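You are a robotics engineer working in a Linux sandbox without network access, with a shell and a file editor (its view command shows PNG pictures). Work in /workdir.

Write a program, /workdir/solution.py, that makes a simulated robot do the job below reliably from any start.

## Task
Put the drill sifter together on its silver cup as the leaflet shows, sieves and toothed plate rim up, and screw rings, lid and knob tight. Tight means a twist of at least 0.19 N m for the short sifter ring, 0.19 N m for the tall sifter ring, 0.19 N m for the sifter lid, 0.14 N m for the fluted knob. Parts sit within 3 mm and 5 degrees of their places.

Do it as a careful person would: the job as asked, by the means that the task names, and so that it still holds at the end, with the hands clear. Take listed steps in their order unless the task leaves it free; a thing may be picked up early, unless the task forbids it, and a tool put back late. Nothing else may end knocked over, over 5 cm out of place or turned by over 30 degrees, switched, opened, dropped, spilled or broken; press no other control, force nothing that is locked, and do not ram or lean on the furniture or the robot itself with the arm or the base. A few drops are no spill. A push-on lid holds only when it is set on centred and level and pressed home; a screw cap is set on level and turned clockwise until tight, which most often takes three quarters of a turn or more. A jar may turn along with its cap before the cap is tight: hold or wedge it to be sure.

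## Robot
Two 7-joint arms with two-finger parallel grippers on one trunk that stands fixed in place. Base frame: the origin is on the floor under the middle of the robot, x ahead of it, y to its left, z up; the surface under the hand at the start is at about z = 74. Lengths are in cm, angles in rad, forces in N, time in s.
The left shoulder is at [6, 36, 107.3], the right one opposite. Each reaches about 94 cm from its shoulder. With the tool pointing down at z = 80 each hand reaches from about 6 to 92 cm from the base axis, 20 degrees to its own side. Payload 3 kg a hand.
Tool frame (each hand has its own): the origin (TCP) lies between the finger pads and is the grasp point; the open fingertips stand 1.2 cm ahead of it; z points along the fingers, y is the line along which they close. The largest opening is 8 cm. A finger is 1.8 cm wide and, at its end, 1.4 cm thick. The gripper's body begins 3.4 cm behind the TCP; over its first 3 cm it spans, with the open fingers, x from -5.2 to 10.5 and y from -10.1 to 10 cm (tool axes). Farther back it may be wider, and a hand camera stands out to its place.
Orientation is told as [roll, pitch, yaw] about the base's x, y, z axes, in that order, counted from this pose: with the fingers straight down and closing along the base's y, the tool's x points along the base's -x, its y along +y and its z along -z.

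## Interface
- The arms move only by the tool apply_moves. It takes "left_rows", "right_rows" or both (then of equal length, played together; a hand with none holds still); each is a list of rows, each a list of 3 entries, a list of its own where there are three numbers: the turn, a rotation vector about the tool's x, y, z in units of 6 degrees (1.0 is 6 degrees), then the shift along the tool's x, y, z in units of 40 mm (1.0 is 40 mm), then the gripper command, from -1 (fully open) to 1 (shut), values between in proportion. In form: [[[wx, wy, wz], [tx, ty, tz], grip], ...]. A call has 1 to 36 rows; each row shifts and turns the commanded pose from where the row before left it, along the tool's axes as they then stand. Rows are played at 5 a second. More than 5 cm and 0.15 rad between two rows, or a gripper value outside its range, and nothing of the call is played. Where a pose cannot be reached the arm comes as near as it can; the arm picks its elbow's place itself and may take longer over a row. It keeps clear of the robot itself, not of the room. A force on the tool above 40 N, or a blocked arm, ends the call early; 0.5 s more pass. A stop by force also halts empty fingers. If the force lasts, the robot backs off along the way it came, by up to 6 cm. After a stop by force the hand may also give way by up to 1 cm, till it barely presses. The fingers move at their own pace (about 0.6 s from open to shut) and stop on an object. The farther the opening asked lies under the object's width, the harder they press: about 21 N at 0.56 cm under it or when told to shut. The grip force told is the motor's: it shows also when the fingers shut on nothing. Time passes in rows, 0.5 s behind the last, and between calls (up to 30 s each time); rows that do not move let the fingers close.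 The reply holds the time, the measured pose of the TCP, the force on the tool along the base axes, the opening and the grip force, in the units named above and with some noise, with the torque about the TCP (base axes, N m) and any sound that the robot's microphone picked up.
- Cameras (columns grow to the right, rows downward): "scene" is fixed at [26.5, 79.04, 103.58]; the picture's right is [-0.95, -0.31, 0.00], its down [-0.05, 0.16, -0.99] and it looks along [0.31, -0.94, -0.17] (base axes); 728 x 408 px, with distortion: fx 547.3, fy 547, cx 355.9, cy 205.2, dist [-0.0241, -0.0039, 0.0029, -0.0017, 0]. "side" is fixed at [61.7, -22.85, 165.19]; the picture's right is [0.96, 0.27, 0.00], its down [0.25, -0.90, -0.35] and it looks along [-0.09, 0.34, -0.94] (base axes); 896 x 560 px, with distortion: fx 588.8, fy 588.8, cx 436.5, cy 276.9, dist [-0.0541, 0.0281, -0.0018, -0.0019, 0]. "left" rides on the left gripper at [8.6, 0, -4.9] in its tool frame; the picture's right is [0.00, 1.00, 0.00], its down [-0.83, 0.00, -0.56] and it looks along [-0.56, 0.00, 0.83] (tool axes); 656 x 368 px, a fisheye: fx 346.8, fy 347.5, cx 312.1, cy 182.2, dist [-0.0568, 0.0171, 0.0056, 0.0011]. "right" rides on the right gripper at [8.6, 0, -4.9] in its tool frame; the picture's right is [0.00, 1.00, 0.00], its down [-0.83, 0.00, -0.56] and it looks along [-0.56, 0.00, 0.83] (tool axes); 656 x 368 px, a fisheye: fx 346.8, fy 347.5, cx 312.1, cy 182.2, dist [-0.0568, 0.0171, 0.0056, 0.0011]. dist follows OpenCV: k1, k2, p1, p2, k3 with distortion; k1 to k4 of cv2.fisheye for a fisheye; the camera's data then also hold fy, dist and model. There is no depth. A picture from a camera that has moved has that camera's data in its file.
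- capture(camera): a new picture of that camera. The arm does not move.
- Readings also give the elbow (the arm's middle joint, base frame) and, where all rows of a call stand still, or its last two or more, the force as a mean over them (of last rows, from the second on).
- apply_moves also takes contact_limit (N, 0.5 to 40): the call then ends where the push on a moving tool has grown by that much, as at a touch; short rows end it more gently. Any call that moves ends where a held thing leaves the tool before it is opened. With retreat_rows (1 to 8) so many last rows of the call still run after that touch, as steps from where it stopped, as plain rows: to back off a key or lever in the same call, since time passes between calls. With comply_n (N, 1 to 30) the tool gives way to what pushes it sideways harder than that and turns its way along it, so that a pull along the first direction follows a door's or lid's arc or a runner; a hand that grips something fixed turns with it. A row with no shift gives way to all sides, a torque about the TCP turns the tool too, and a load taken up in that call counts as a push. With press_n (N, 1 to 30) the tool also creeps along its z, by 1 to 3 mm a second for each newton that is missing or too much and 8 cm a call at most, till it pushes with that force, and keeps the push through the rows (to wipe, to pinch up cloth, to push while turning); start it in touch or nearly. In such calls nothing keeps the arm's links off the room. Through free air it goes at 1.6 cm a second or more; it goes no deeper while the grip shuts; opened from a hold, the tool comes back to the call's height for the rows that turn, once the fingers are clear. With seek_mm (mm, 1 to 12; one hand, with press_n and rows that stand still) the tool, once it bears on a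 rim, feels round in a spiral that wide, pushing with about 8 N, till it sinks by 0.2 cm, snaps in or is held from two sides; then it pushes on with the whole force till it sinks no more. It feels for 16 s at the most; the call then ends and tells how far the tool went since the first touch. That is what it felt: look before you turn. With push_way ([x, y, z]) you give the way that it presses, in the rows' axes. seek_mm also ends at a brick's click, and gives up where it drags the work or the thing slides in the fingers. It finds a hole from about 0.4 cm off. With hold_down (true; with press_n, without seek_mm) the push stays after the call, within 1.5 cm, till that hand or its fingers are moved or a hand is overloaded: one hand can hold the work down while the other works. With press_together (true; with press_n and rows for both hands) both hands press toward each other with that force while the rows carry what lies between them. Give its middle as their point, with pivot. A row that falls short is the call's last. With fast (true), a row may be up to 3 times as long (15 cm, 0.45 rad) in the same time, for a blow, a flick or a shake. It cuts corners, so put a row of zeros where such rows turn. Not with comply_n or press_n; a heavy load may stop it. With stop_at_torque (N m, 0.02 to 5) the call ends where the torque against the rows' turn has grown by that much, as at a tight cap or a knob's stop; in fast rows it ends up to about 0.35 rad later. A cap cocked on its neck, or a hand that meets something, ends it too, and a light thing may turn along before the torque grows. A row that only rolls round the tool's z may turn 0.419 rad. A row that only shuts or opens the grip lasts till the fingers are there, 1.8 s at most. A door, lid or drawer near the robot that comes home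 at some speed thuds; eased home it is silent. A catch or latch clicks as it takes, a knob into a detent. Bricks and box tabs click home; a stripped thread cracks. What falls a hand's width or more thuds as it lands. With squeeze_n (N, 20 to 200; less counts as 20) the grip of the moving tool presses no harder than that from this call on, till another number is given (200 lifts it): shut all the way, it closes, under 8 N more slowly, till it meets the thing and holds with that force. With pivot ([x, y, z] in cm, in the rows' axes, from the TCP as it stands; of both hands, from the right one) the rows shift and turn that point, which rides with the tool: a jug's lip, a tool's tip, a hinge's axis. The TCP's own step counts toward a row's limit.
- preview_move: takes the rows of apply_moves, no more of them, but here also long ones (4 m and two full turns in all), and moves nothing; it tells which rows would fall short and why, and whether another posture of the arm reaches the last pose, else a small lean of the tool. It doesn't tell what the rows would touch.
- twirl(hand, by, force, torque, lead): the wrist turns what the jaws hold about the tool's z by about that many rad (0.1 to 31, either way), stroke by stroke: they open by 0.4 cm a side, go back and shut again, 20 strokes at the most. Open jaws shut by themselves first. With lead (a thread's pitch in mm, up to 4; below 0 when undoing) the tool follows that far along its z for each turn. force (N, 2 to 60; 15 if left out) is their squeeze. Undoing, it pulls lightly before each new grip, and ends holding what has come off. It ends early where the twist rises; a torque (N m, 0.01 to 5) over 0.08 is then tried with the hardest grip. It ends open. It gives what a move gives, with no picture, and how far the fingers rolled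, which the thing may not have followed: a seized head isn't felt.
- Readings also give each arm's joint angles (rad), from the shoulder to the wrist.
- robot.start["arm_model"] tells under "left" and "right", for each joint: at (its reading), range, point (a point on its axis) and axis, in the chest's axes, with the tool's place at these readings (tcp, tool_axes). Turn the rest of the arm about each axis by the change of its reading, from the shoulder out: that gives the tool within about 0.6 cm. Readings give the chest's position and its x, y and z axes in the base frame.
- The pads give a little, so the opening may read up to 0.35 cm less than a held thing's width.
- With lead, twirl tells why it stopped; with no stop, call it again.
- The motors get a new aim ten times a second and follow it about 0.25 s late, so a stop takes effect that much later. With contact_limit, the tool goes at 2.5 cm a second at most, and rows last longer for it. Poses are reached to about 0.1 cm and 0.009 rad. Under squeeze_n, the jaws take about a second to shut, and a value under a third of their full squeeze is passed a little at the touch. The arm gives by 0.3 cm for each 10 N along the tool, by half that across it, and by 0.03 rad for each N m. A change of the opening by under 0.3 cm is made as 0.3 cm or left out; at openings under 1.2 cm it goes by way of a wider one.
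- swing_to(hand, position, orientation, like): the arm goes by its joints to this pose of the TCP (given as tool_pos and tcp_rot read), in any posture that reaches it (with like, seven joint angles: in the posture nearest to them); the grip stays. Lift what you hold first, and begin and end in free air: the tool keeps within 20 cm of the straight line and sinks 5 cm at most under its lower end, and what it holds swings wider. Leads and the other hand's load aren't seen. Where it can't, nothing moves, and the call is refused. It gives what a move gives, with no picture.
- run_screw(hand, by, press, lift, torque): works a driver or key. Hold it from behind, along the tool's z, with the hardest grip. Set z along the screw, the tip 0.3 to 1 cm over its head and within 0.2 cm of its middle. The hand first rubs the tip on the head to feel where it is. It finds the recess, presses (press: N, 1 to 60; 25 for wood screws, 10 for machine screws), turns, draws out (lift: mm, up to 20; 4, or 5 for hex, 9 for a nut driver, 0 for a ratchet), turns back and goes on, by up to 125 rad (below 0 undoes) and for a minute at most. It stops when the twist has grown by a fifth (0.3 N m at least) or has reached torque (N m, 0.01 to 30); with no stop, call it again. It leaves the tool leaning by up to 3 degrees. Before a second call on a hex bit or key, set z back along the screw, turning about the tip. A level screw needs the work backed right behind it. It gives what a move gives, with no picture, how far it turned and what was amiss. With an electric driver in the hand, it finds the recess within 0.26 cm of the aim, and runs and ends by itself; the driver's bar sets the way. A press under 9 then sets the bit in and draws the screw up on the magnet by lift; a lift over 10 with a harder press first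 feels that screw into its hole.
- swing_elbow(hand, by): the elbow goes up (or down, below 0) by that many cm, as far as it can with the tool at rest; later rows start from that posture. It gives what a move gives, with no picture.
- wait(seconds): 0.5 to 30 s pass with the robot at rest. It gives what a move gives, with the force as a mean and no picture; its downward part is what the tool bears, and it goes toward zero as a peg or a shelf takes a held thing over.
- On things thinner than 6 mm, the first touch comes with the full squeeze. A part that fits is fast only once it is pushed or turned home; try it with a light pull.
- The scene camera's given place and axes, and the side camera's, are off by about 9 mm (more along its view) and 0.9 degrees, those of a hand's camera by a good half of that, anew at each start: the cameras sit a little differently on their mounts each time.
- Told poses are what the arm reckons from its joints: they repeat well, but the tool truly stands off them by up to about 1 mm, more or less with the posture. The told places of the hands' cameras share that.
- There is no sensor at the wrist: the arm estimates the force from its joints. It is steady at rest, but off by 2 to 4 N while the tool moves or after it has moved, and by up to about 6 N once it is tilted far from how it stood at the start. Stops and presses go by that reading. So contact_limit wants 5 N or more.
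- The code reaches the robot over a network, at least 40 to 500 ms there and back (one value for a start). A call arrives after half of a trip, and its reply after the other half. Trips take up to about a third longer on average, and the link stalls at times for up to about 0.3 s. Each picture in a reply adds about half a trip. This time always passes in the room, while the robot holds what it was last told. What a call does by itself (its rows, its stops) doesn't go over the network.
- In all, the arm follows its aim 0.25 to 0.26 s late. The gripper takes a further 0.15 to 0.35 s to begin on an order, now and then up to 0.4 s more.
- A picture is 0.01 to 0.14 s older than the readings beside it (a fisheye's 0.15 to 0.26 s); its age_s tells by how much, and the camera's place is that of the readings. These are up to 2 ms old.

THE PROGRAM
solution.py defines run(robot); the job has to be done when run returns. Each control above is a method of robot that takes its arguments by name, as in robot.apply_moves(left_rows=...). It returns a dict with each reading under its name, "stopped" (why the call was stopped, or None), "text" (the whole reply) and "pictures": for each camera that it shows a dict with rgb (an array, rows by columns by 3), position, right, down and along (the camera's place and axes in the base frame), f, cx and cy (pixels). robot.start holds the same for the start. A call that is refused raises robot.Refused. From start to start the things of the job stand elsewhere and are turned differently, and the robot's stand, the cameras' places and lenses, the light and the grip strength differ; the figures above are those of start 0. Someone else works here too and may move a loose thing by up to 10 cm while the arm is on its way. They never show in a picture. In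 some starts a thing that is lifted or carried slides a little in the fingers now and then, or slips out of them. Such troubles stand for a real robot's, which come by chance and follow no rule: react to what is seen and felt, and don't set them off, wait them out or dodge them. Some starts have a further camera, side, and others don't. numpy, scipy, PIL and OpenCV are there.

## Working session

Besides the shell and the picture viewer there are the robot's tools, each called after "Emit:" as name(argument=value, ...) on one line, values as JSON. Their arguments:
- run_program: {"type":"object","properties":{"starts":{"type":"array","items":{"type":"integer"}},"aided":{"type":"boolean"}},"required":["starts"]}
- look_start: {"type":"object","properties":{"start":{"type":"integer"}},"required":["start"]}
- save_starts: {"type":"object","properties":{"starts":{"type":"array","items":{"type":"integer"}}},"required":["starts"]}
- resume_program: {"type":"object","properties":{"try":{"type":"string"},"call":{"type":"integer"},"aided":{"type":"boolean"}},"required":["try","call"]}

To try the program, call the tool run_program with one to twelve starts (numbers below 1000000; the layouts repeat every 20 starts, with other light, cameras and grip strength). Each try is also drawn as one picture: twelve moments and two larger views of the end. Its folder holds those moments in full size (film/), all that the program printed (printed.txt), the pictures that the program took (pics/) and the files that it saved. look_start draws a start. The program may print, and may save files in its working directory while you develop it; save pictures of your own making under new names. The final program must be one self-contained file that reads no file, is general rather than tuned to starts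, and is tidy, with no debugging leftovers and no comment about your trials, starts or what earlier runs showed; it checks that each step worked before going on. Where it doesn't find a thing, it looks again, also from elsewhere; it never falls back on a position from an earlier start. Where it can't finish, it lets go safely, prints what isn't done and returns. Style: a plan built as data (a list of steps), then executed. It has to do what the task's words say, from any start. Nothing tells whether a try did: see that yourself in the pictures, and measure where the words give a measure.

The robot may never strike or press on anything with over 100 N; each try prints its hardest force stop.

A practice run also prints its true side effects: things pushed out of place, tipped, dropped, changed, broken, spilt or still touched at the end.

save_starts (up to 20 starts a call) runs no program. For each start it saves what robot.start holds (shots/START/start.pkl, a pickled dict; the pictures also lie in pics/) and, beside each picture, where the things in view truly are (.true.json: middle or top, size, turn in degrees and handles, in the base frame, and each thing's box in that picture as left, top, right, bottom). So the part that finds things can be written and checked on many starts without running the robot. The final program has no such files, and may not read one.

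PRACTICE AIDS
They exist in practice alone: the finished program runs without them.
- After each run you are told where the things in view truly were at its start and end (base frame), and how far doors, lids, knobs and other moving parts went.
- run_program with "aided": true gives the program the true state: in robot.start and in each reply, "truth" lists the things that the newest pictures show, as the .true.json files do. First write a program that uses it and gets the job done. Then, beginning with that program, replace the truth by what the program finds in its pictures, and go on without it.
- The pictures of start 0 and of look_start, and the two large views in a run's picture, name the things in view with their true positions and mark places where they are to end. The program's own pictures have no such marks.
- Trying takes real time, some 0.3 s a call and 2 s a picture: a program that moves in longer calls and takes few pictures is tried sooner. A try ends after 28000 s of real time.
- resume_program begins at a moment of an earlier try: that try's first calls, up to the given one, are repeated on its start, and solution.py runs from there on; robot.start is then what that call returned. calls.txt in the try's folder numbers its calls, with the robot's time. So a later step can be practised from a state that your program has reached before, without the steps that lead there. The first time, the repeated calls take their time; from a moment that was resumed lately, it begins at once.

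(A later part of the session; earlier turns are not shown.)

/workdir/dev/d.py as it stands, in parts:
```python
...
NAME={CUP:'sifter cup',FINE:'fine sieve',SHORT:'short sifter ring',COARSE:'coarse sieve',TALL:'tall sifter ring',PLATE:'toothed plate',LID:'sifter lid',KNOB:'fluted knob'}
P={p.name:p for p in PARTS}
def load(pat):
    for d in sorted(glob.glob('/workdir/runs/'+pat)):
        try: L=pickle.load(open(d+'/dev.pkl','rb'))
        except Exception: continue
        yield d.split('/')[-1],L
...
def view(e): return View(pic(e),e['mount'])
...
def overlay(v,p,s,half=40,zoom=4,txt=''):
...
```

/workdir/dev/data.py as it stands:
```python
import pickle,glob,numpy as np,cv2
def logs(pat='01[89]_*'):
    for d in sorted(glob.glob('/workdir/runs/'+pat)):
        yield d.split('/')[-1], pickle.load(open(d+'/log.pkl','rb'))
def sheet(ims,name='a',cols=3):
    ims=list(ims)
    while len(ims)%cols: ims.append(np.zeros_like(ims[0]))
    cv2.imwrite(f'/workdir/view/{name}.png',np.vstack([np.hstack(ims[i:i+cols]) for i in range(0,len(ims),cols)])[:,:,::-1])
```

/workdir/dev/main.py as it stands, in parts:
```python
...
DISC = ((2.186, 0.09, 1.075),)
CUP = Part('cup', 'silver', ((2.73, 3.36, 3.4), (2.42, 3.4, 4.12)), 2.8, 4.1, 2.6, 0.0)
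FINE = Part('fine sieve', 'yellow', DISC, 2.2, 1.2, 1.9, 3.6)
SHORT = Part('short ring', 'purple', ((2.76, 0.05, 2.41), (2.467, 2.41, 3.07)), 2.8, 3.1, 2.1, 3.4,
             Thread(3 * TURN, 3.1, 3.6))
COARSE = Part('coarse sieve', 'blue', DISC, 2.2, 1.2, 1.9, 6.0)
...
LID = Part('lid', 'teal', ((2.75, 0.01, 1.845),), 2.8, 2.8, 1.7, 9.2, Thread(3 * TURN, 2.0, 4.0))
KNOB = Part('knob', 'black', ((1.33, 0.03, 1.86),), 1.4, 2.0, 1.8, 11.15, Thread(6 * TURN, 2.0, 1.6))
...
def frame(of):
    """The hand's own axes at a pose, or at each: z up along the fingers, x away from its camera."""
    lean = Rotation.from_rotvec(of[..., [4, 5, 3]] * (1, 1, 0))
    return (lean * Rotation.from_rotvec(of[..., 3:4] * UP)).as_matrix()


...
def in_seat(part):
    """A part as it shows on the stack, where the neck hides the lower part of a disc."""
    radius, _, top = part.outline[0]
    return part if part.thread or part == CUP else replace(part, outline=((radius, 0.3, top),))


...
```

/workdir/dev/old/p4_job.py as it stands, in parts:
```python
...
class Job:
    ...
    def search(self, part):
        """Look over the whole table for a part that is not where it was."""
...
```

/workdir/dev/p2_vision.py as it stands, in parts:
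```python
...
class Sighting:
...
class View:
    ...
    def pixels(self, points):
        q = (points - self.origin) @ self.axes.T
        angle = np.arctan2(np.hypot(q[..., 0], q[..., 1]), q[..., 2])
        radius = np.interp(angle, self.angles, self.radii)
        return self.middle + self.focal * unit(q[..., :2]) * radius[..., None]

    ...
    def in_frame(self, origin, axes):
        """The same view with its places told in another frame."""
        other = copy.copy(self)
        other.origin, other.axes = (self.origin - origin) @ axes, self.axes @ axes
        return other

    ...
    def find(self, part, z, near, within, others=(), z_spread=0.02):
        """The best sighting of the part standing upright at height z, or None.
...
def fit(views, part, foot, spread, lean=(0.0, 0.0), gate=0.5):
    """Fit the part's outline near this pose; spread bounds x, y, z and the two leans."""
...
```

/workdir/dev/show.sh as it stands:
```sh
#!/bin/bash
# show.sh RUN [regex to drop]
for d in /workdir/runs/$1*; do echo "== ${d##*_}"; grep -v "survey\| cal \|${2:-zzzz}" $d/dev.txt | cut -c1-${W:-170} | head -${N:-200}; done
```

```bash
cd /workdir/dev && cp ../solution.py old/sol_031.py; W=200 ./show.sh 031_start54 "zzz" | sed -n '1,/PUT tall/p'; for s in 8 36 41 53; do W=200 ./show.sh 031_start$s "  s2[29]\|peck\|PUT\|sits True\|seat \| grip \|DONE\|END"; done
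```

```text
== start54
   ~ call 23: coarse sieve [65.4, -6.4, 74.6] -> [59.2, -9.0, 74.6] tilt 0
   ~ call 24: coarse sieve [59.2, -9.0, 74.6] -> [57.6, -9.7, 74.6] tilt 0
[44 t70] grip right cup [55.31, 16.94, 74.0] cup[55.4, 17.0] z74.0 t0 y-91 w 5.6 lean 0.0 pitch 0.0
[47 t78] release ['set_down', '<lambda>'] [52.02, 12.08, 76.61, 0.78, 0.0, 0.0]
[52 t86] grip right fine sieve [50.86, -4.01, 74.0] fine s[51.0, -4.0] z74.0 t0 y76 w 4.25 lean -0.0 pitch 0.0
[55 t88]   slide [0.14, -0.0, -0.05, 0.0, -0.04] fine s[51.9, 12.1] z86.1 t0 y78
[57 t94]   peck True off [-0.3, -0.0] z 78.0 t 1 0 est 78.07
[59 t114] seat right est [51.93, 11.83, 77.52] fine s[52.0, 11.9] z77.6 t0 y78 cup[52.0, 11.9] z74.0 t0 y-97 under cup[52.0, 11.9] z74.0 t0 y-97
[61 t115] sits True [51.83, 11.75] fine s[52.0, 11.9] z77.6 t0 y78
[61 t115] PUT fine s[52.0, 11.9] z77.6 t0 y78 site [51.83, 11.75] cup[52.0, 11.9] z74.0 t0 y-97
[65 t122] grip right short ring [61.76, 2.39, 74.0] short [61.7, 2.5] z74.0 t0 y-74 w 5.55 lean 0.0 pitch 0.0
[68 t126]   slide [-0.13, -0.1, -0.15, 0.0, 0.13] short [51.9, 11.8] z86.7 t0 y-112
   ^ call 69 ['lower', 'note']: short sifter ring in hand [0.06, -0.02, -0.47, 0.0] -> [0.08, 0.02, -0.49, 0.53]
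[70 t132]   peck False off [0.5, -0.1] z 77.9 t 7 0 est 78.35
[71 t133] seat right est [52.02, 11.73, 78.35] short [52.0, 12.0] z78.0 t0 y-107 cup[52.0, 12.0] z74.0 t0 y-100 under fine s[52.1, 12.0] z76.7 t26 y66
[73 t134] sits True [51.82, 11.88] short [52.0, 12.0] z78.0 t0 y-107
[73 t134] PUT short [52.0, 12.0] z78.0 t0 y-107 site [51.82, 11.88] cup[52.0, 12.0] z74.0 t0 y-100
[79 t147]   s22 a5.2 r5.20 h0.42 turned5.2 shor+62 e [0.0, 0.0] cupyaw -100.0 0.25 
[85 t160]   s22 a5.2 r5.20 h0.28 turned10.4 shor+124 e [0.1, 0.1] cupyaw -100.0 0.25 
[91 t174]   s22 a5.2 r5.20 h0.22 turned15.6 shor+43 e [0.1, 0.1] cupyaw 46.0 0.25 
[97 t185]   s22 a3.2 r2.85 h0.15 turned18.4 shor-96 e [0.1, -0.0] cupyaw 20.0 0.25 T
[103 t195]   s29 a1.0 r1.00 h0.12 turned19.4 shor-136 e [0.1, -0.1] cupyaw 3.0 0.21 
[109 t202]   s29 a1.0 r0.08 h0.15 turned19.5 shor-137 e [0.2, 0.3] cupyaw -3.0 0.21 T
[115 t212]   s29 a1.0 r1.00 h0.14 turned20.5 shor-138 e [0.1, -0.1] cupyaw -59.0  
[121 t220]   s29 a1.0 r0.23 h0.15 turned20.8 shor-138 e [0.4, 0.2] cupyaw -73.0 0.21 T
[121 t220] DONE short [52.3, 11.5] z77.5 t0 y142 shor-138 site [51.92, 11.26] cup[52.3, 11.5] z74.0 t0 y-73
put_on: the coarse sieve is not where it was
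[136 t244] grip right coarse sieve [57.55, -9.76, 74.0] coarse[57.6, -9.7] z74.0 t0 y169 w 4.28 lean -0.0 pitch 0.0
[139 t248]   slide [-0.36, -0.17, -0.08, 0.0, -0.17] coarse[52.2, 11.3] z88.5 t0 y114
   ^ call 140 ['lower', 'note']: coarse sieve in hand [0.07, -0.03, -1.33, 0.0] -> [0.08, 0.01, -1.31, 0.6]
   ^ call 141 ['lower', 'note']: coarse sieve in hand [0.08, 0.01, -1.31, 0.6] -> [0.11, 0.07, -1.37, 0.0]
[141 t253]   peck True off [-0.5, -0.1] z 80.6 t 0 0 est 80.72
[143 t272] seat right est [52.08, 12.16, 80.15] coarse[52.5, 12.5] z80.1 t0 y115 cup[52.5, 12.5] z74.0 t0 y-72 under short [52.5, 12.5] z77.5 t0 y147
[145 t273] sits True [52.48, 12.38] coarse[52.5, 12.5] z80.1 t0 y115
[145 t273] PUT coarse[52.5, 12.5] z80.1 t0 y115 site [52.48, 12.38] cup[52.5, 12.5] z74.0 t0 y-72
[150 t286] grip left tall ring [72.74, 22.66, 74.0] tall r[72.7, 22.7] z74.0 t0 y27 w 5.55 lean -0.01 pitch 0.0
[155 t296]   peck False off [0.0, -0.1] z 80.6 t 1 1 est 80.61
[156 t297] seat left est [52.58, 12.41, 80.61] tall r[52.6, 12.6] z80.5 t0 y1 cup[52.6, 12.6] z74.0 t0 y-72 under coarse[52.6, 12.6] z80.1 t0 y114
[158 t299] sits True [52.57, 12.47] tall r[52.6, 12.6] z80.5 t0 y1
[158 t299] PUT tall r[52.6, 12.6] z80.5 t0 y1 site [52.57, 12.47] cup[52.6, 12.6] z74.0 t0 y-72
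== start8
[37 t68] release ['set_down', '<lambda>'] [52.18, 6.09, 76.55, 0.32, -0.0, 0.0]
put_on: the fine sieve may not stand upright
[59 t101] examined fine sieve [39.24, 14.03, 74.59] [0.01, 0.03, 1.0] [39.1, 14.0, 74.6] fine s[39.1, 14.0] z74.0 t0 y57
== start36
[38 t62] release ['set_down', '<lambda>'] [48.01, -22.32, 75.8, 1.6, 0.3, 0.0]
[39 t63] shifted [48.01, -22.05, 74.0] fine s[48.1, -22.2] z74.0 t0 y153
[280 t464] sits False [61.06, -11.77] knob[60.8, -12.0] z85.5 t17 y-155
[290 t475] examined knob [60.92, -11.85, 86.87] [0.21, 0.1, 0.97] [60.8, -12.0, 86.9] knob[60.8, -12.0] z85.5 t17 y-155
   ^ call 295 ['move', 'note']: fluted knob in hand [0.09, -0.0, -0.74, 0.0] -> [-0.07, 0.0, -0.81, 1.13]
   ^ call 296 ['move', 'note']: fluted knob in hand [-0.07, 0.0, -0.81, 1.13] -> [-0.11, 0.06, -0.83, 0.27]
[299 t499] release ['set_down', '<lambda>'] [51.91, -1.93, 75.88, 0.21, 0.05, -0.23]
[300 t500] shifted [52.13, -1.88, 74.0] knob[52.0, -1.9] z74.0 t0 y-165
[310 t513] examined knob [52.08, -1.79, 74.98] [-0.02, -0.0, 1.0] [52.0, -1.9, 75.0] knob[52.0, -1.9] z74.0 t0 y-165
put_on: the knob did not stay in its seat
== start41
[37 t63] release ['set_down', '<lambda>'] [42.15, -13.92, 76.55, 0.33, -0.0, -0.0]
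   ~ call 39: fine sieve [51.0, -24.5, 74.6] -> [41.5, -22.5, 74.6] tilt 0
put_on: the fine sieve is not where it was
[69 t115]   slide [0.11, -0.09, -0.16, 0.0, 0.01] short [42.0, -13.9] z86.8 t0 y128
== start53
   ~ call 31: fine sieve [40.3, 4.9, 74.6] -> [40.1, -3.3, 74.6] tilt 0
   ! call 44 ['_run_code', 'put_on', 'seat'] stopped in row 3 (right hand): it sank and bears again, or is held from two sides; the commanded pose is now the measured one []
   ! call 144 ['screw_tight', 'stroke', 'press'] None ['right hand out of reach, approached as far as the arm can: row 20 (row 20: joint 1, 7 at its end (1 is at the shoulder); short by 0.0 cm and 0.0
   ! call 150 ['screw_tight', 'stroke', 'press'] None ['right hand out of reach, approached as far as the arm can: row 20 (row 20: joint 1, 7 at its end (1 is at the shoulder); short by 0.0 cm and 0.0
   ! call 182 ['take', 'travel', 'move'] None ['right hand out of reach, approached as far as the arm can: row 8 (row 8: joint 1 at its end (1 is at the shoulder); short by 1.6 cm and 0.017 rad)']
put_on: the right hand fell short
   ! call 201 ['_run_code', 'put_on', 'seat'] stopped in row 3 (right hand): it sank and bears again, or is held from two sides; the commanded pose is now the measured one []
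[211 t356]   slide [0.23, 0.11, -0.1, 0.0, -0.02] lid[54.3, -18.9] z92.6 t0 y29
```

```bash
cd /workdir/dev && cat > u23.py <<'E'
from d import *
def pairs(pats):
    for pat in pats:
        for name,L in load(pat):
            first=None
            for e in L:
                if e['kind']!='pic' or not e['grasp']: continue
                if 'gauge_grasp' in e['at'] or e['at'][-1]=='take' or 'close_fingers' in e['at']: first=e
                elif 'look_at_stack' in e['at'] and first and first['grasp'][0]==e['grasp'][0] and first['side']==e['side']:
                    yield name,P[e['grasp'][0]],first,e; first=None
def inhand(e): now=e['tool']; return view(e).in_frame(now[:3],frame(now))
def rel(e,p): now=e['tool']; t=e['T'][NAME[p]]; return np.r_[(np.array(t['centre'])-now[:3])@frame(now),t['tilt']]
if __name__=='__main__':
    ims=[]
    for name,p,a,b in pairs(['031_start54']):
        va,vb=inhand(a),inhand(b); foot=np.array(a['grasp'][1],float)
        s=fit([va],p,foot,(.5,.2,.5,0,.15),gate=.6); t=fit([vb],p,s.foot,(.5,.2,.5,0,.15),s.lean,gate=.6)
        print(p.name,a['side'],(s.foot-foot).round(2),s.lean.round(2),(t.foot-s.foot).round(2),(t.lean-s.lean).round(2),(rel(b,p)-rel(a,p)).round(2))
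        if p in(FINE,SHORT,COARSE): ims+=[overlay(va,p,s,half=110,zoom=2),overlay(vb,p,t,half=110,zoom=2)]
    sheet(ims[::2]+ims[1::2],'a',3)
E
python u23.py
```

```text
fine sieve right [-0.05  0.02  0.04] [0.   0.01] [ 0.14 -0.   -0.05] [ 0.   -0.04] [-0.03  0.08 -0.04  0.  ]
short ring right [0.05 0.08 0.4 ] [ 0.   -0.19] [-0.13 -0.1  -0.15] [0.   0.13] [ 0.02 -0.03 -0.02  0.  ]
coarse sieve right [0.31 0.18 0.09] [0.   0.14] [-0.36 -0.17 -0.08] [ 0.   -0.17] [0.   0.01 0.01 0.  ]
tall ring left [-0.09 -0.13  0.12] [ 0.   -0.04] [0.06 0.06 0.02] [ 0. -0.] [ 0.01  0.01 -0.02  0.  ]
toothed plate left [-0.08 -0.09  0.06] [ 0.   -0.01] [-0.   -0.02  0.01] [ 0.   -0.01] [0.02 0.04 0.02 0.  ]
lid left [-0.17 -0.1   0.38] [ 0.   -0.08] [-0.03 -0.01  0.01] [ 0.   -0.01] [-0.01 -0.06  0.04  0.  ]
knob left [0. 0. 0.] [0. 0.] [-0.25 -0.04  0.28] [ 0.   -0.07] [ 0.02 -0.    0.04  0.  ]
```

View /workdir/view/a.png

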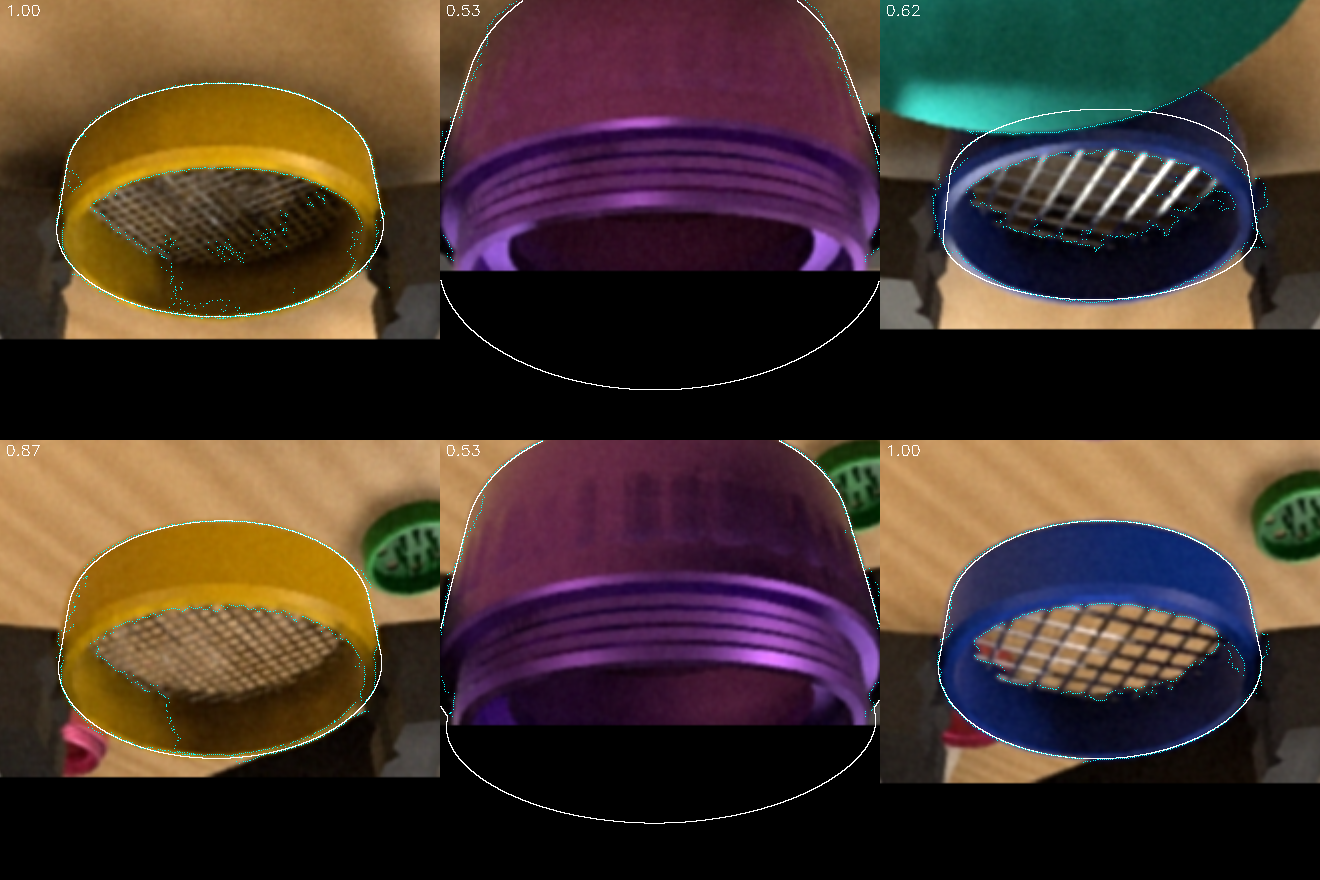

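```bash
cd /workdir/dev && cat > u24.py <<'E'
from u23 import *
import pickle
D=[]
for name,p,a,b in pairs(['02[35]_*','03[01]_*']):
    D.append((name,p.name,a,b))
pickle.dump(D,open('/tmp/pairs.pkl','wb'))
import collections
R=collections.defaultdict(list)
for name,pn,a,b in D:
    p=P[pn]
    if p in(CUP,KNOB): continue
    va,vb=inhand(a),inhand(b); foot=np.array(a['grasp'][1],float); foot[1]=0
    s=fit([va],p,foot,(.5,.2,.5,0,.15),gate=.6); t=fit([vb],p,foot,(.5,.2,.5,0,.15),gate=.6)
    tr=rel(b,p)-rel(a,p)
    row=np.r_[(s.foot-foot),s.lean[1],s.cover,(t.foot-foot),t.lean[1],t.cover]
    if np.abs(tr[:3]).max()>.17 or abs(tr[3])>2: print('TRUE',name,pn,tr.round(2),row.round(2))
    else: R[pn].append(row)
np.set_printoptions(suppress=True,linewidth=200)
for k,a in R.items():
    a=np.array(a); print(k,len(a)); print('  med',np.median(a,0).round(2),'\n  sd ',a.std(0).round(2),'\n  max',np.abs(a-np.median(a,0)).max(0).round(2),'\n  B-A sd',(a[:,5:]-a[:,:5]).std(0).round(2),'max',np.abs(a[:,5:]-a[:,:5]).max(0).round(2))
E
python u24.py
```

```text
TRUE 025_start13 fine sieve [ 0.01 -0.03 -0.2   0.  ] [-0.11  0.08  0.03 -0.01  0.96 -0.02  0.08 -0.2  -0.03  0.99]
TRUE 025_start13 lid [ 0.03  0.04 -0.42  1.  ] [ 0.02  0.07  0.02 -0.01  0.76  0.05  0.11 -0.39 -0.02  0.95]
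TRUE 031_start47 tall ring [ 0.04  0.   -0.45  1.  ] [ 0.01  0.01  0.07 -0.02  0.75  0.02  0.02 -0.41 -0.01  0.83]
fine sieve 36
  med [-0.05  0.01  0.06  0.    1.   -0.01  0.01  0.04 -0.02  0.97] 
  sd  [0.05 0.09 0.05 0.01 0.09 0.08 0.1  0.05 0.01 0.09] 
  max [0.1  0.17 0.12 0.03 0.33 0.27 0.16 0.11 0.02 0.3 ] 
  B-A sd [0.08 0.05 0.05 0.01 0.05] max [0.32 0.23 0.22 0.05 0.18]
short ring 37
  med [-0.13  0.02  0.32 -0.05  0.59 -0.09 -0.01  0.28 -0.07  0.58] 
  sd  [0.07 0.1  0.16 0.05 0.08 0.05 0.11 0.14 0.04 0.07] 
  max [0.21 0.18 0.38 0.14 0.2  0.11 0.25 0.34 0.1  0.16] 
  B-A sd [0.06 0.05 0.07 0.03 0.04] max [0.18 0.1  0.24 0.14 0.11]
coarse sieve 34
  med [-0.01  0.03  0.05 -0.01  1.    0.02  0.01  0.03 -0.02  1.  ] 
  sd  [0.07 0.09 0.03 0.03 0.11 0.06 0.09 0.03 0.   0.09] 
  max [0.33 0.18 0.07 0.16 0.38 0.14 0.18 0.07 0.01 0.33] 
  B-A sd [0.08 0.05 0.03 0.03 0.07] max [0.36 0.17 0.08 0.17 0.38]
tall ring 29
  med [-0.03  0.02  0.11 -0.02  0.68 -0.01 -0.    0.09 -0.03  0.67] 
  sd  [0.04 0.09 0.05 0.01 0.06 0.04 0.09 0.05 0.01 0.06] 
  max [0.09 0.18 0.12 0.02 0.12 0.12 0.19 0.14 0.03 0.11] 
  B-A sd [0.04 0.03 0.04 0.01 0.01] max [0.08 0.09 0.1  0.01 0.03]
toothed plate 29
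  med [-0.05 -0.    0.08 -0.01  1.    0.   -0.01  0.06 -0.02  1.  ] 
  sd  [0.05 0.08 0.03 0.01 0.11 0.05 0.09 0.04 0.01 0.11] 
  max [0.12 0.19 0.07 0.01 0.36 0.11 0.19 0.08 0.01 0.34] 
  B-A sd [0.04 0.04 0.02 0.01 0.02] max [0.15 0.11 0.06 0.02 0.05]
lid 28
  med [-0.13 -0.02  0.14  0.01  0.66 -0.08 -0.03  0.1   0.01  0.68] 
  sd  [0.08 0.1  0.13 0.05 0.14 0.07 0.1  0.12 0.03 0.14] 
  max [0.16 0.21 0.38 0.12 0.31 0.19 0.21 0.31 0.09 0.31] 
  B-A sd [0.07 0.04 0.05 0.02 0.06] max [0.23 0.13 0.14 0.05 0.19]
```

```bash
cd /workdir/dev && cat > u25.py <<'E'
from u23 import *
import pickle
D=pickle.load(open('/tmp/pairs.pkl','rb')); ims=[]
for pn,k in(('short ring',5),('lid',6)):
  for name,_,a,b in [d for d in D if d[1]==pn][::k][:4]:
    p=P[pn]; vb=inhand(b); foot=np.array(a['grasp'][1],float); foot[1]=0
    t=fit([vb],p,foot,(.5,.2,.5,0,.15),gate=.6); foot[1]=t.foot[1]
    ims.append(overlay(vb,p,Sighting(foot,np.zeros(2),t.cover),half=160,zoom=1,txt=f'{(t.foot-foot).round(2)} {t.lean[1]:.2f}'))
sheet(ims,'a',4)
E
python u25.py
```

```text
(no output)
```

View /workdir/view/a.png

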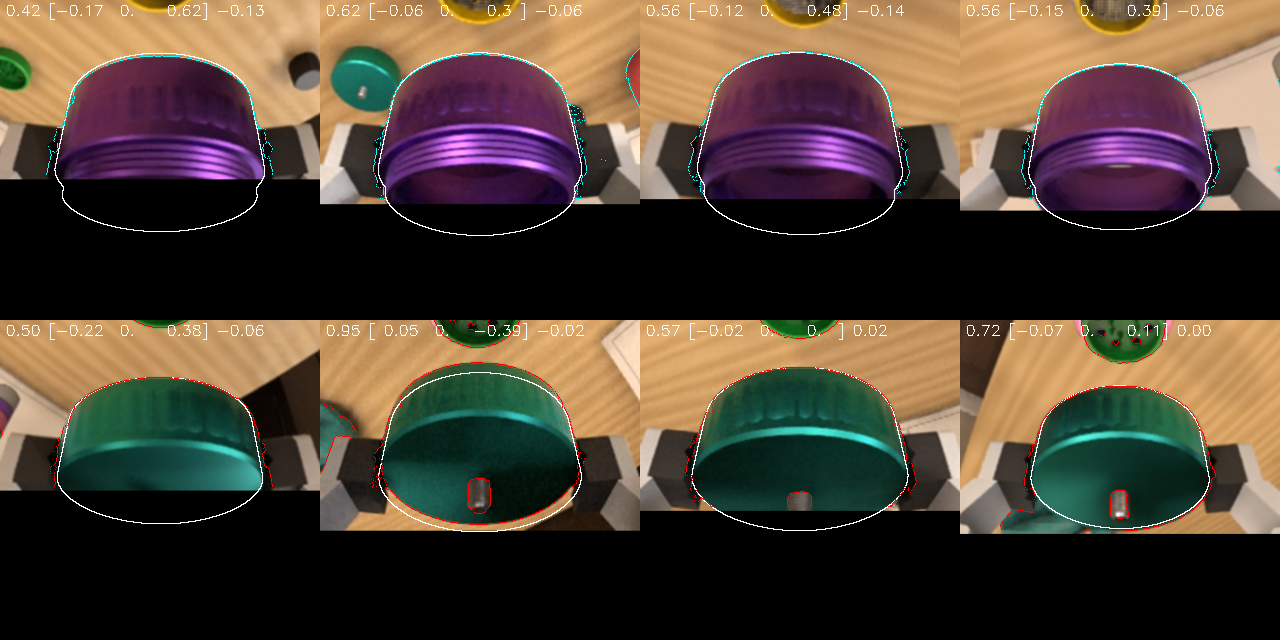

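```bash
cd /workdir/dev && grep -h "\^ call" ../runs/0{19,20,22,23,24,25}*/dev.txt | cut -c1-150 | head -30; python - <<'E'
import glob,re,collections,numpy as np
R=collections.defaultdict(list)
for f in sorted(glob.glob('/workdir/runs/03[01]_*/dev.txt')):
    part=None
    for l in open(f):
        m=re.search(r'\] grip (\w+) (\D+?) \[',l)
        if m: part=m[2]; side=m[1]; first=True
        m=re.search(r'peck (\w+) off (\[.*?\]) z (\S+) t (\d+) (\d+) est (\S+)',l)
        if m and first: R[part].append((*eval(m[2]),float(m[3])-float(m[6]),int(m[4]),f[18:26],side[0])); first=False
for k,a in R.items():
    b=np.array([x[:3] for x in a]); print(k,len(a),b.mean(0).round(2),b.std(0).round(2),[x for x in a if np.hypot(*x[:2])>.19])
E
```

```text
   ^ call 38 ['seat', 'note']: fine sieve in hand [0.11, -0.07, -1.37, 0.07] -> [0.08, -0.01, -1.11, 0.0]
   ^ call 94 ['seat', 'note']: coarse sieve in hand [0.02, -0.0, -1.21, 0.13] -> [0.07, -0.0, -1.19, 0.53]
   ^ call 40 ['seat', 'note']: fine sieve in hand [-0.1, 0.03, -1.53, 0.0] -> [-0.18, 0.02, -1.21, 0.0]
   ^ call 30 ['seat', 'note']: fine sieve in hand [0.27, 0.03, -1.29, 0.13] -> [0.13, 0.01, -1.04, 0.0]
   ^ call 109 ['seat', 'note']: coarse sieve in hand [-0.06, 0.06, -1.36, 0.07] -> [-0.14, 0.01, -1.07, 0.0]
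   ^ call 51 ['move', 'note']: sifter cup in hand [3.92, 3.89, -6.08, 0.0] -> [0.02, -0.01, -0.61, 0.0]
   ^ call 168 ['move', 'note']: tall sifter ring in hand [-4.51, 4.52, -11.58, 0.0] -> [-3.58, -0.99, -11.73, 6.0]
fine sieve 19 [-0.05 -0.01 -0.07] [0.09 0.1  0.1 ] [(0.1, -0.2, -0.25, 0, 'start49/', 'r'), (-0.1, -0.2, -0.1799999999999926, 3, 'start53/', 'r'), (-0.3, -0.0, -0.06999999999999318, 1, 'start54/', 'r')]
short ring 20 [-0.07 -0.01 -0.06] [0.15 0.1  0.13] [(-0.2, -0.1, -0.030000000000001137, 0, 'start10/', 'r'), (-0.2, 0.1, -0.04000000000000625, 0, 'start15/', 'r'), (-0.1, -0.2, 0.04000000000000625, 0, 'start41/', 'l'), (-0.2, -0.0, -0.060000000000002274, 0, 'start44/', 'r'), (-0.1, -0.2, 0.030000000000001137, 0, 'start49/', 'r'), (0.5, -0.1, -0.44999999999998863, 7, 'start54/', 'r'), (-0.2, 0.1, -0.04999999999999716, 0, 'start8/d', 'r')]
coarse sieve 20 [-0.02  0.   -0.02] [0.12 0.05 0.03] [(-0.5, -0.1, -0.12000000000000455, 0, 'start54/', 'r')]
tall ring 19 [ 0.01  0.02 -0.02] [0.09 0.09 0.03] [(0.2, 0.1, -0.06999999999999318, 0, 'start10/', 'l'), (0.2, -0.1, -0.03999999999999204, 0, 'start53/', 'l')]
toothed plate 19 [ 0.02  0.   -0.04] [0.1  0.08 0.05] [(0.3, -0.2, -0.14000000000000057, 3, 'start53/', 'r')]
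lid 19 [-0.01  0.02 -0.  ] [0.12 0.09 0.04] [(-0.2, -0.1, 0.0, 0, 'start15/', 'l'), (0.2, -0.0, 0.010000000000005116, 0, 'start2/d', 'l'), (-0.2, 0.1, -0.010000000000005116, 0, 'start6/d', 'l'), (-0.0, 0.2, -0.009999999999990905, 1, 'start43/', 'l'), (0.2, -0.0, -0.030000000000001137, 0, 'start53/', 'r'), (0.2, -0.1, -0.060000000000002274, 1, 'start54/', 'l')]
knob 20 [ 0.05 -0.04 -0.06] [0.12 0.15 0.12] [(0.2, -0.0, -0.2400000000000091, 1, 'start10/', 'l'), (-0.2, -0.6, -0.480000000000004, 3, 'start6/d', 'l'), (0.2, -0.1, -0.0799999999999983, 1, 'start10/', 'l'), (0.2, -0.1, -0.010000000000005116, 0, 'start15/', 'l'), (0.3, 0.1, 0.0, 0, 'start36/', 'r'), (-0.0, -0.2, -0.14000000000000057, 0, 'start47/', 'l'), (0.2, 0.0, -0.030000000000001137, 1, 'start6/d', 'l')]grep: ../runs/019*/dev.txt: No such file or directory
```

```bash
cd /workdir/dev && cat > u26.py <<'E'
from u23 import *
import collections
np.set_printoptions(suppress=True,linewidth=200)
R=collections.defaultdict(list)
for name,L in load('03[01]_*'):
    for i,e in enumerate(L):
        if e['kind']=='pic' and e['grasp'] and 'look_at_stack' in e['at'] and L[i+1]['at'][-2:]==['seat','lower']:
            p=P[e['grasp'][0]]; top=P[e['built'][-1]]; now=e['tool']; F=frame(now); v=view(e); foot=np.array(e['grasp'][1],float)
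            z=74+top.seat; tt=e['T'][NAME[top]]
            s=v.find(in_seat(top),z,tt['centre'][:2],(13,13))
            site_err=((s.foot-np.array(tt['centre']))@F)[:2]
            tr=rel(e,p); grasp_err=foot[:2]-tr[:2]
            vb=inhand(e); f0=foot*(1,0,1)
            zo=fit([vb],p,f0,(0,.2,.5,0,0),gate=.6); xo=fit([vb],p,f0,(.5,.2,0,0,0),gate=.6)
            R[p.name].append(np.r_[site_err,grasp_err,site_err-grasp_err,zo.foot[1]-tr[1],xo.foot[0]-tr[0],site_err[0]-(xo.foot[0]-tr[0]),site_err[1]-(zo.foot[1]-tr[1]),zo.foot[2]-(tr[2]-p.height/2)])
print('site xy | grasp xy | net xy | inhand y, x | net with inhand x y | z-only err')
for k,a in R.items():
    a=np.array(a); print(f'{k:14}',len(a),np.median(a,0).round(2),'\n',' '*13,'sd',a.std(0).round(2))
E
python u26.py
```

```text
site xy | grasp xy | net xy | inhand y, x | net with inhand x y | z-only err
fine sieve     23 [-0.03 -0.02  0.07 -0.01 -0.1   0.01 -0.02  0.09 -0.11  0.01  0.05] 
               sd [0.12 0.11 0.11 0.13 0.08 0.09 0.11 0.16 0.12 0.05 0.07]
short ring     20 [-0.1  -0.02  0.01 -0.03 -0.07  0.04 -0.06  0.02 -0.06  0.05  0.02] 
               sd [0.11 0.09 0.11 0.11 0.1  0.08 0.12 0.14 0.12 0.06 0.07]
coarse sieve   22 [ 0.04  0.03  0.    0.02  0.02  0.04 -0.01  0.05 -0.02  0.04  0.06] 
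               sd [0.11 0.11 0.1  0.1  0.08 0.06 0.1  0.14 0.07 0.05 0.05]
tall ring      19 [ 0.03 -0.01  0.01 -0.03 -0.03  0.03 -0.02  0.02 -0.02  0.03  0.01] 
               sd [0.11 0.1  0.11 0.09 0.08 0.03 0.09 0.14 0.11 0.04 0.04]
toothed plate  22 [ 0.03 -0.03  0.05 -0.03 -0.03  0.02 -0.05  0.11 -0.07  0.02  0.05] 
               sd [0.08 0.1  0.09 0.11 0.07 0.07 0.11 0.11 0.08 0.05 0.06]
lid            19 [ 0.01 -0.04  0.02 -0.06 -0.05  0.02 -0.07 -0.   -0.06  0.01  0.04] 
               sd [0.11 0.09 0.13 0.1  0.1  0.05 0.1  0.13 0.09 0.05 0.06]
knob           20 [ 0.09 -0.03 -0.01 -0.01  0.07  0.04 -0.02 -0.04  0.1   0.02  0.02] 
               sd [0.09 0.1  0.08 0.12 0.08 0.06 0.1  0.14 0.12 0.06 0.06]
```

```bash
cd /workdir/dev && cat > u27.py <<'E'
from u23 import *
import collections
np.set_printoptions(suppress=True,linewidth=200)
R=collections.defaultdict(list)
for name,L in list(load('02[35]_*'))+list(load('03[01]_*')):
    for i,e in enumerate(L):
        if e['kind']=='pic' and e['grasp'] and 'look_at_stack' in e['at'] and L[i+1]['at'][-2:]==['seat','lower']:
            p=P[e['grasp'][0]]; top=P[e['built'][-1]]; now=e['tool']; F=frame(now); v=view(e); foot=np.array(e['grasp'][1],float)
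            z=74+top.seat; tt=e['T'][NAME[top]]
            if tt['tilt']>1: continue
            tr=rel(e,p); ge=foot[:2]-tr[:2]
            if top.outline==DISC: shapes={lo:replace(top,outline=((2.186,lo,1.075),)) for lo in(0,.1,.2,.3,.45)}
            elif top==CUP: shapes={d:replace(top,outline=((2.73,3.36-d,3.4),(2.42,3.4,4.12))) for d in(-.1,0,.1,.2,.35)}
            elif top==LID: shapes={d:replace(top,outline=((2.75,d,1.845),)) for d in(0.01,.1,.2,.3)}
            else: shapes={0:top}
            for k,sh in shapes.items():
                s=fit([v],sh,(*tt['centre'][:2],z),(1,1,.02,0,0))
                R[top.name,k].append(np.r_[((s.foot-np.array(tt['centre']))@F)[:2]-ge,s.cover])
for k,a in R.items():
    a=np.array(a); print(k,len(a),np.median(a,0).round(2),a.mean(0).round(2),'sd',a.std(0).round(2))
E
python u27.py
```

```text
('cup', -0.1) 41 [-0.1   0.01  0.91] [-0.08 -0.    0.91] sd [0.09 0.07 0.05]
('cup', 0) 41 [-0.09  0.01  0.9 ] [-0.08 -0.    0.91] sd [0.09 0.07 0.06]
('cup', 0.1) 41 [-0.08  0.    0.88] [-0.06 -0.    0.88] sd [0.09 0.07 0.06]
('cup', 0.2) 41 [-0.06  0.01  0.84] [-0.05 -0.    0.84] sd [0.09 0.07 0.07]
('cup', 0.35) 41 [-0.03  0.    0.78] [-0.03 -0.01  0.78] sd [0.1  0.07 0.08]
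('fine sieve', 0) 37 [-0.01  0.04  0.93] [-0.01  0.03  0.92] sd [0.09 0.06 0.06]
('fine sieve', 0.1) 37 [-0.02  0.05  0.94] [-0.02  0.03  0.93] sd [0.09 0.06 0.05]
('fine sieve', 0.2) 37 [-0.03  0.05  0.93] [-0.04  0.03  0.92] sd [0.09 0.06 0.05]
('fine sieve', 0.3) 37 [-0.04  0.05  0.91] [-0.05  0.03  0.91] sd [0.1  0.07 0.06]
('fine sieve', 0.45) 37 [-0.05  0.05  0.87] [-0.05  0.03  0.86] sd [0.1  0.07 0.07]
('short ring', 0) 38 [0.02 0.02 0.87] [0.01 0.01 0.87] sd [0.09 0.06 0.05]
('coarse sieve', 0) 30 [0.   0.06 0.95] [0.02 0.05 0.94] sd [0.07 0.05 0.05]
('coarse sieve', 0.1) 30 [-0.    0.06  0.93] [0.01 0.05 0.92] sd [0.07 0.05 0.06]
('coarse sieve', 0.2) 30 [-0.01  0.05  0.89] [-0.    0.04  0.89] sd [0.07 0.05 0.07]
('coarse sieve', 0.3) 30 [-0.01  0.04  0.85] [-0.01  0.03  0.85] sd [0.07 0.05 0.09]
('coarse sieve', 0.45) 30 [-0.02  0.03  0.78] [-0.03  0.03  0.78] sd [0.09 0.05 0.11]
('tall ring', 0) 32 [-0.03  0.02  0.79] [-0.02  0.03  0.78] sd [0.07 0.06 0.03]
('toothed plate', 0) 29 [0.03 0.01 0.92] [0.04 0.01 0.92] sd [0.09 0.05 0.05]
('toothed plate', 0.1) 29 [0.01 0.   0.92] [0.02 0.01 0.91] sd [0.09 0.05 0.06]
('toothed plate', 0.2) 29 [-0.02  0.02  0.9 ] [0.01 0.01 0.9 ] sd [0.08 0.05 0.07]
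('toothed plate', 0.3) 29 [-0.03  0.02  0.86] [-0.01  0.01  0.87] sd [0.09 0.05 0.08]
('toothed plate', 0.45) 29 [-0.03  0.02  0.79] [-0.02  0.01  0.77] sd [0.1  0.05 0.08]
('lid', 0.01) 30 [0.07 0.03 1.  ] [0.07 0.03 0.99] sd [0.09 0.07 0.02]
('lid', 0.1) 30 [0.05 0.03 1.  ] [0.05 0.03 0.99] sd [0.09 0.07 0.02]
('lid', 0.2) 30 [0.03 0.03 1.  ] [0.03 0.03 0.99] sd [0.09 0.07 0.02]
('lid', 0.3) 30 [0.01 0.03 1.  ] [0.02 0.03 0.99] sd [0.09 0.07 0.02]
```

```bash
cd /workdir/dev && cat > u28.py <<'E'
from u23 import *
import collections
np.set_printoptions(suppress=True,linewidth=200)
R=collections.defaultdict(list); S=[]
for name,L in list(load('03[01]_*')):
    last=None
    for i,e in enumerate(L):
        if e['kind']=='pic' and 'sits' in e['at']: last=e
        if e['kind']=='pic' and e['grasp'] and 'look_at_stack' in e['at'] and L[i+1]['at'][-2:]==['seat','lower']:
            p=P[e['grasp'][0]]; top=P[e['built'][-1]]; now=e['tool']; F=frame(now); v=view(e); foot=np.array(e['grasp'][1],float)
            z=74+top.seat; tt=e['T'][NAME[top]]
            if tt['tilt']>1: continue
            tr=rel(e,p); ge=foot[:2]-tr[:2]
            s=fit([v],top,(*tt['centre'][:2],z),(1,1,.02,0,0)); net=((s.foot-np.array(tt['centre']))@F)[:2]-ge
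            R[name,e['side']].append(net[0])
            if top.outline==DISC and last and last['side']==e['side']:
                t2=last['T'][NAME[top]]; s2=fit([view(last)],top,(*t2['centre'][:2],z),(1,1,.02,0,0))
                S.append(np.r_[net,((s2.foot-np.array(t2['centre']))@F)[:2]-ge])
for k,a in R.items():
    if len(a)>3: print(k,np.round(a,2))
S=np.array(S); print(len(S),S.mean(0).round(3),S.std(0).round(3),((S[:,:2]+S[:,2:])/2).std(0).round(3))
E
python u28.py
```

```text
('030_start10', 'right') [-0.11 -0.16 -0.26 -0.09]
('030_start10', 'left') [-0.03 -0.1   0.1  -0.01 -0.03 -0.  ]
('030_start15', 'right') [-0.12 -0.09  0.05 -0.08]
('030_start15', 'left') [-0.06  0.03 -0.14  0.01 -0.02]
('030_start17', 'right') [-0.19 -0.14 -0.07 -0.03]
('030_start17', 'left') [-0.05 -0.   -0.05  0.04]
('030_start18', 'right') [-0.01  0.01  0.05 -0.02 -0.02]
('030_start2', 'left') [-0.1   0.04  0.26  0.11  0.02 -0.04  0.18  0.17]
('030_start36', 'right') [ 0.   -0.11  0.07  0.16  0.01 -0.01 -0.16 -0.03 -0.07]
('030_start6', 'left') [ 0.03  0.18  0.02 -0.   -0.05 -0.08  0.08]
('031_start10', 'left') [ 0.08  0.07 -0.2  -0.  ]
('031_start15', 'left') [-0.1  -0.01 -0.    0.02 -0.03  0.01  0.18]
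('031_start36', 'right') [-0.06 -0.02  0.05 -0.04 -0.03 -0.03  0.32  0.05]
('031_start41', 'left') [-0.06 -0.03 -0.07 -0.03 -0.01  0.1 ]
('031_start43', 'left') [-0.11 -0.05 -0.07 -0.02  0.09]
('031_start44', 'left') [ 0.02 -0.01 -0.03 -0.05  0.07]
('031_start47', 'left') [ 0.03  0.08 -0.02  0.05  0.04]
('031_start49', 'left') [ 0.02 -0.03 -0.02  0.03  0.05]
('031_start53', 'right') [-0.13 -0.12  0.06  0.2   0.35  0.14]
('031_start54', 'left') [ 0.13 -0.01  0.    0.1 ]
('031_start6', 'left') [ 0.1   0.13 -0.05  0.01  0.07]
('031_start8', 'left') [-0.05  0.1  -0.    0.12]
46 [-0.002  0.03   0.027  0.021] [0.1   0.063 0.067 0.057] [0.081 0.057]
```

```bash
cd /workdir/dev && cat > u29.py <<'E'
from u23 import *
ims=[]
for name,L in list(load('03[01]_*')):
    for i,e in enumerate(L):
        if e['kind']=='pic' and e['grasp'] and 'look_at_stack' in e['at'] and L[i+1]['at'][-2:]==['seat','lower']:
            p=P[e['grasp'][0]]; top=P[e['built'][-1]]; now=e['tool']; F=frame(now); v=view(e); foot=np.array(e['grasp'][1],float)
            z=74+top.seat; tt=e['T'][NAME[top]]
            if tt['tilt']>1: continue
            tr=rel(e,p); ge=foot[:2]-tr[:2]
            s=fit([v],top,(*tt['centre'][:2],z),(1,1,.02,0,0)); se=((s.foot-np.array(tt['centre']))@F)[:2]; net=se-ge
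            if abs(net[0])>.175:
                print(name,p.name,'site',se.round(2),'grasp',ge.round(2),'px',v.pixels(s.foot).round(),e['mount'].round(3),e['pic']['age_s'] if 'age_s' in e['pic'] else '')
                ims.append(overlay(v,top,s,half=80,zoom=2,txt=f'{net[0]:.2f}'))
sheet(ims,'a',4)
E
python u29.py
```

```text
030_start10 short ring site [-0.14 -0.05] grasp [ 0.12 -0.02] px [315. 131.] [-0.004  0.397  0.43   0.006 -0.001 -0.   ] 0.185
030_start17 fine sieve site [-0.13  0.25] grasp [0.06 0.21] px [307. 131.] [ 0.256 -0.257 -0.557  0.017  0.009 -0.001] 0.223
030_start2 coarse sieve site [ 0.09 -0.04] grasp [-0.16 -0.13] px [321. 139.] [-0.628 -0.628  0.882 -0.007  0.009  0.007] 0.239
030_start2 lid site [ 0.1  -0.13] grasp [-0.08 -0.13] px [322. 157.] [-0.628 -0.628  0.882 -0.007  0.009  0.007] 0.218
030_start36 knob site [ 0.11 -0.03] grasp [-0.08  0.04] px [315. 126.] [-0.71   0.542  0.577 -0.008  0.004  0.003] 0.241
030_start6 short ring site [ 0.18 -0.16] grasp [-0.   -0.21] px [302. 145.] [ 0.272  0.068 -1.102 -0.004  0.012  0.002] 0.198
031_start10 toothed plate site [-0.03  0.05] grasp [0.17 0.04] px [312. 121.] [ 0.067  0.002 -0.82  -0.004  0.003 -0.002] 0.228
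031_start15 knob site [ 0.11 -0.05] grasp [-0.07 -0.06] px [312. 138.] [ 0.023  0.204 -1.108  0.005  0.005 -0.01 ] 0.201
031_start36 knob site [0.28 0.14] grasp [-0.04  0.04] px [322. 123.] [-0.561  0.604  0.04  -0.006  0.004  0.003] 0.23
031_start44 short ring site [-0.03  0.15] grasp [0.15 0.06] px [311. 154.] [ 0.054 -0.378 -0.328  0.009 -0.001 -0.006] 0.163
031_start49 fine sieve site [-0.23  0.02] grasp [0.03 0.26] px [313. 120.] [-0.087  0.428  0.144  0.002  0.006 -0.001] 0.201
031_start53 toothed plate site [ 0.1 -0.1] grasp [-0.11 -0.04] px [323. 120.] [-0.302 -0.508 -0.004 -0.017 -0.006  0.012] 0.232
031_start53 lid site [ 0.14 -0.13] grasp [-0.2  -0.09] px [320. 154.] [-0.302 -0.508 -0.004 -0.017 -0.006  0.012] 0.236
031_start54 fine sieve site [-0.32 -0.07] grasp [-0.08 -0.01] px [313. 114.] [-0.14   0.183  0.986 -0.009 -0.001  0.007] 0.164
```

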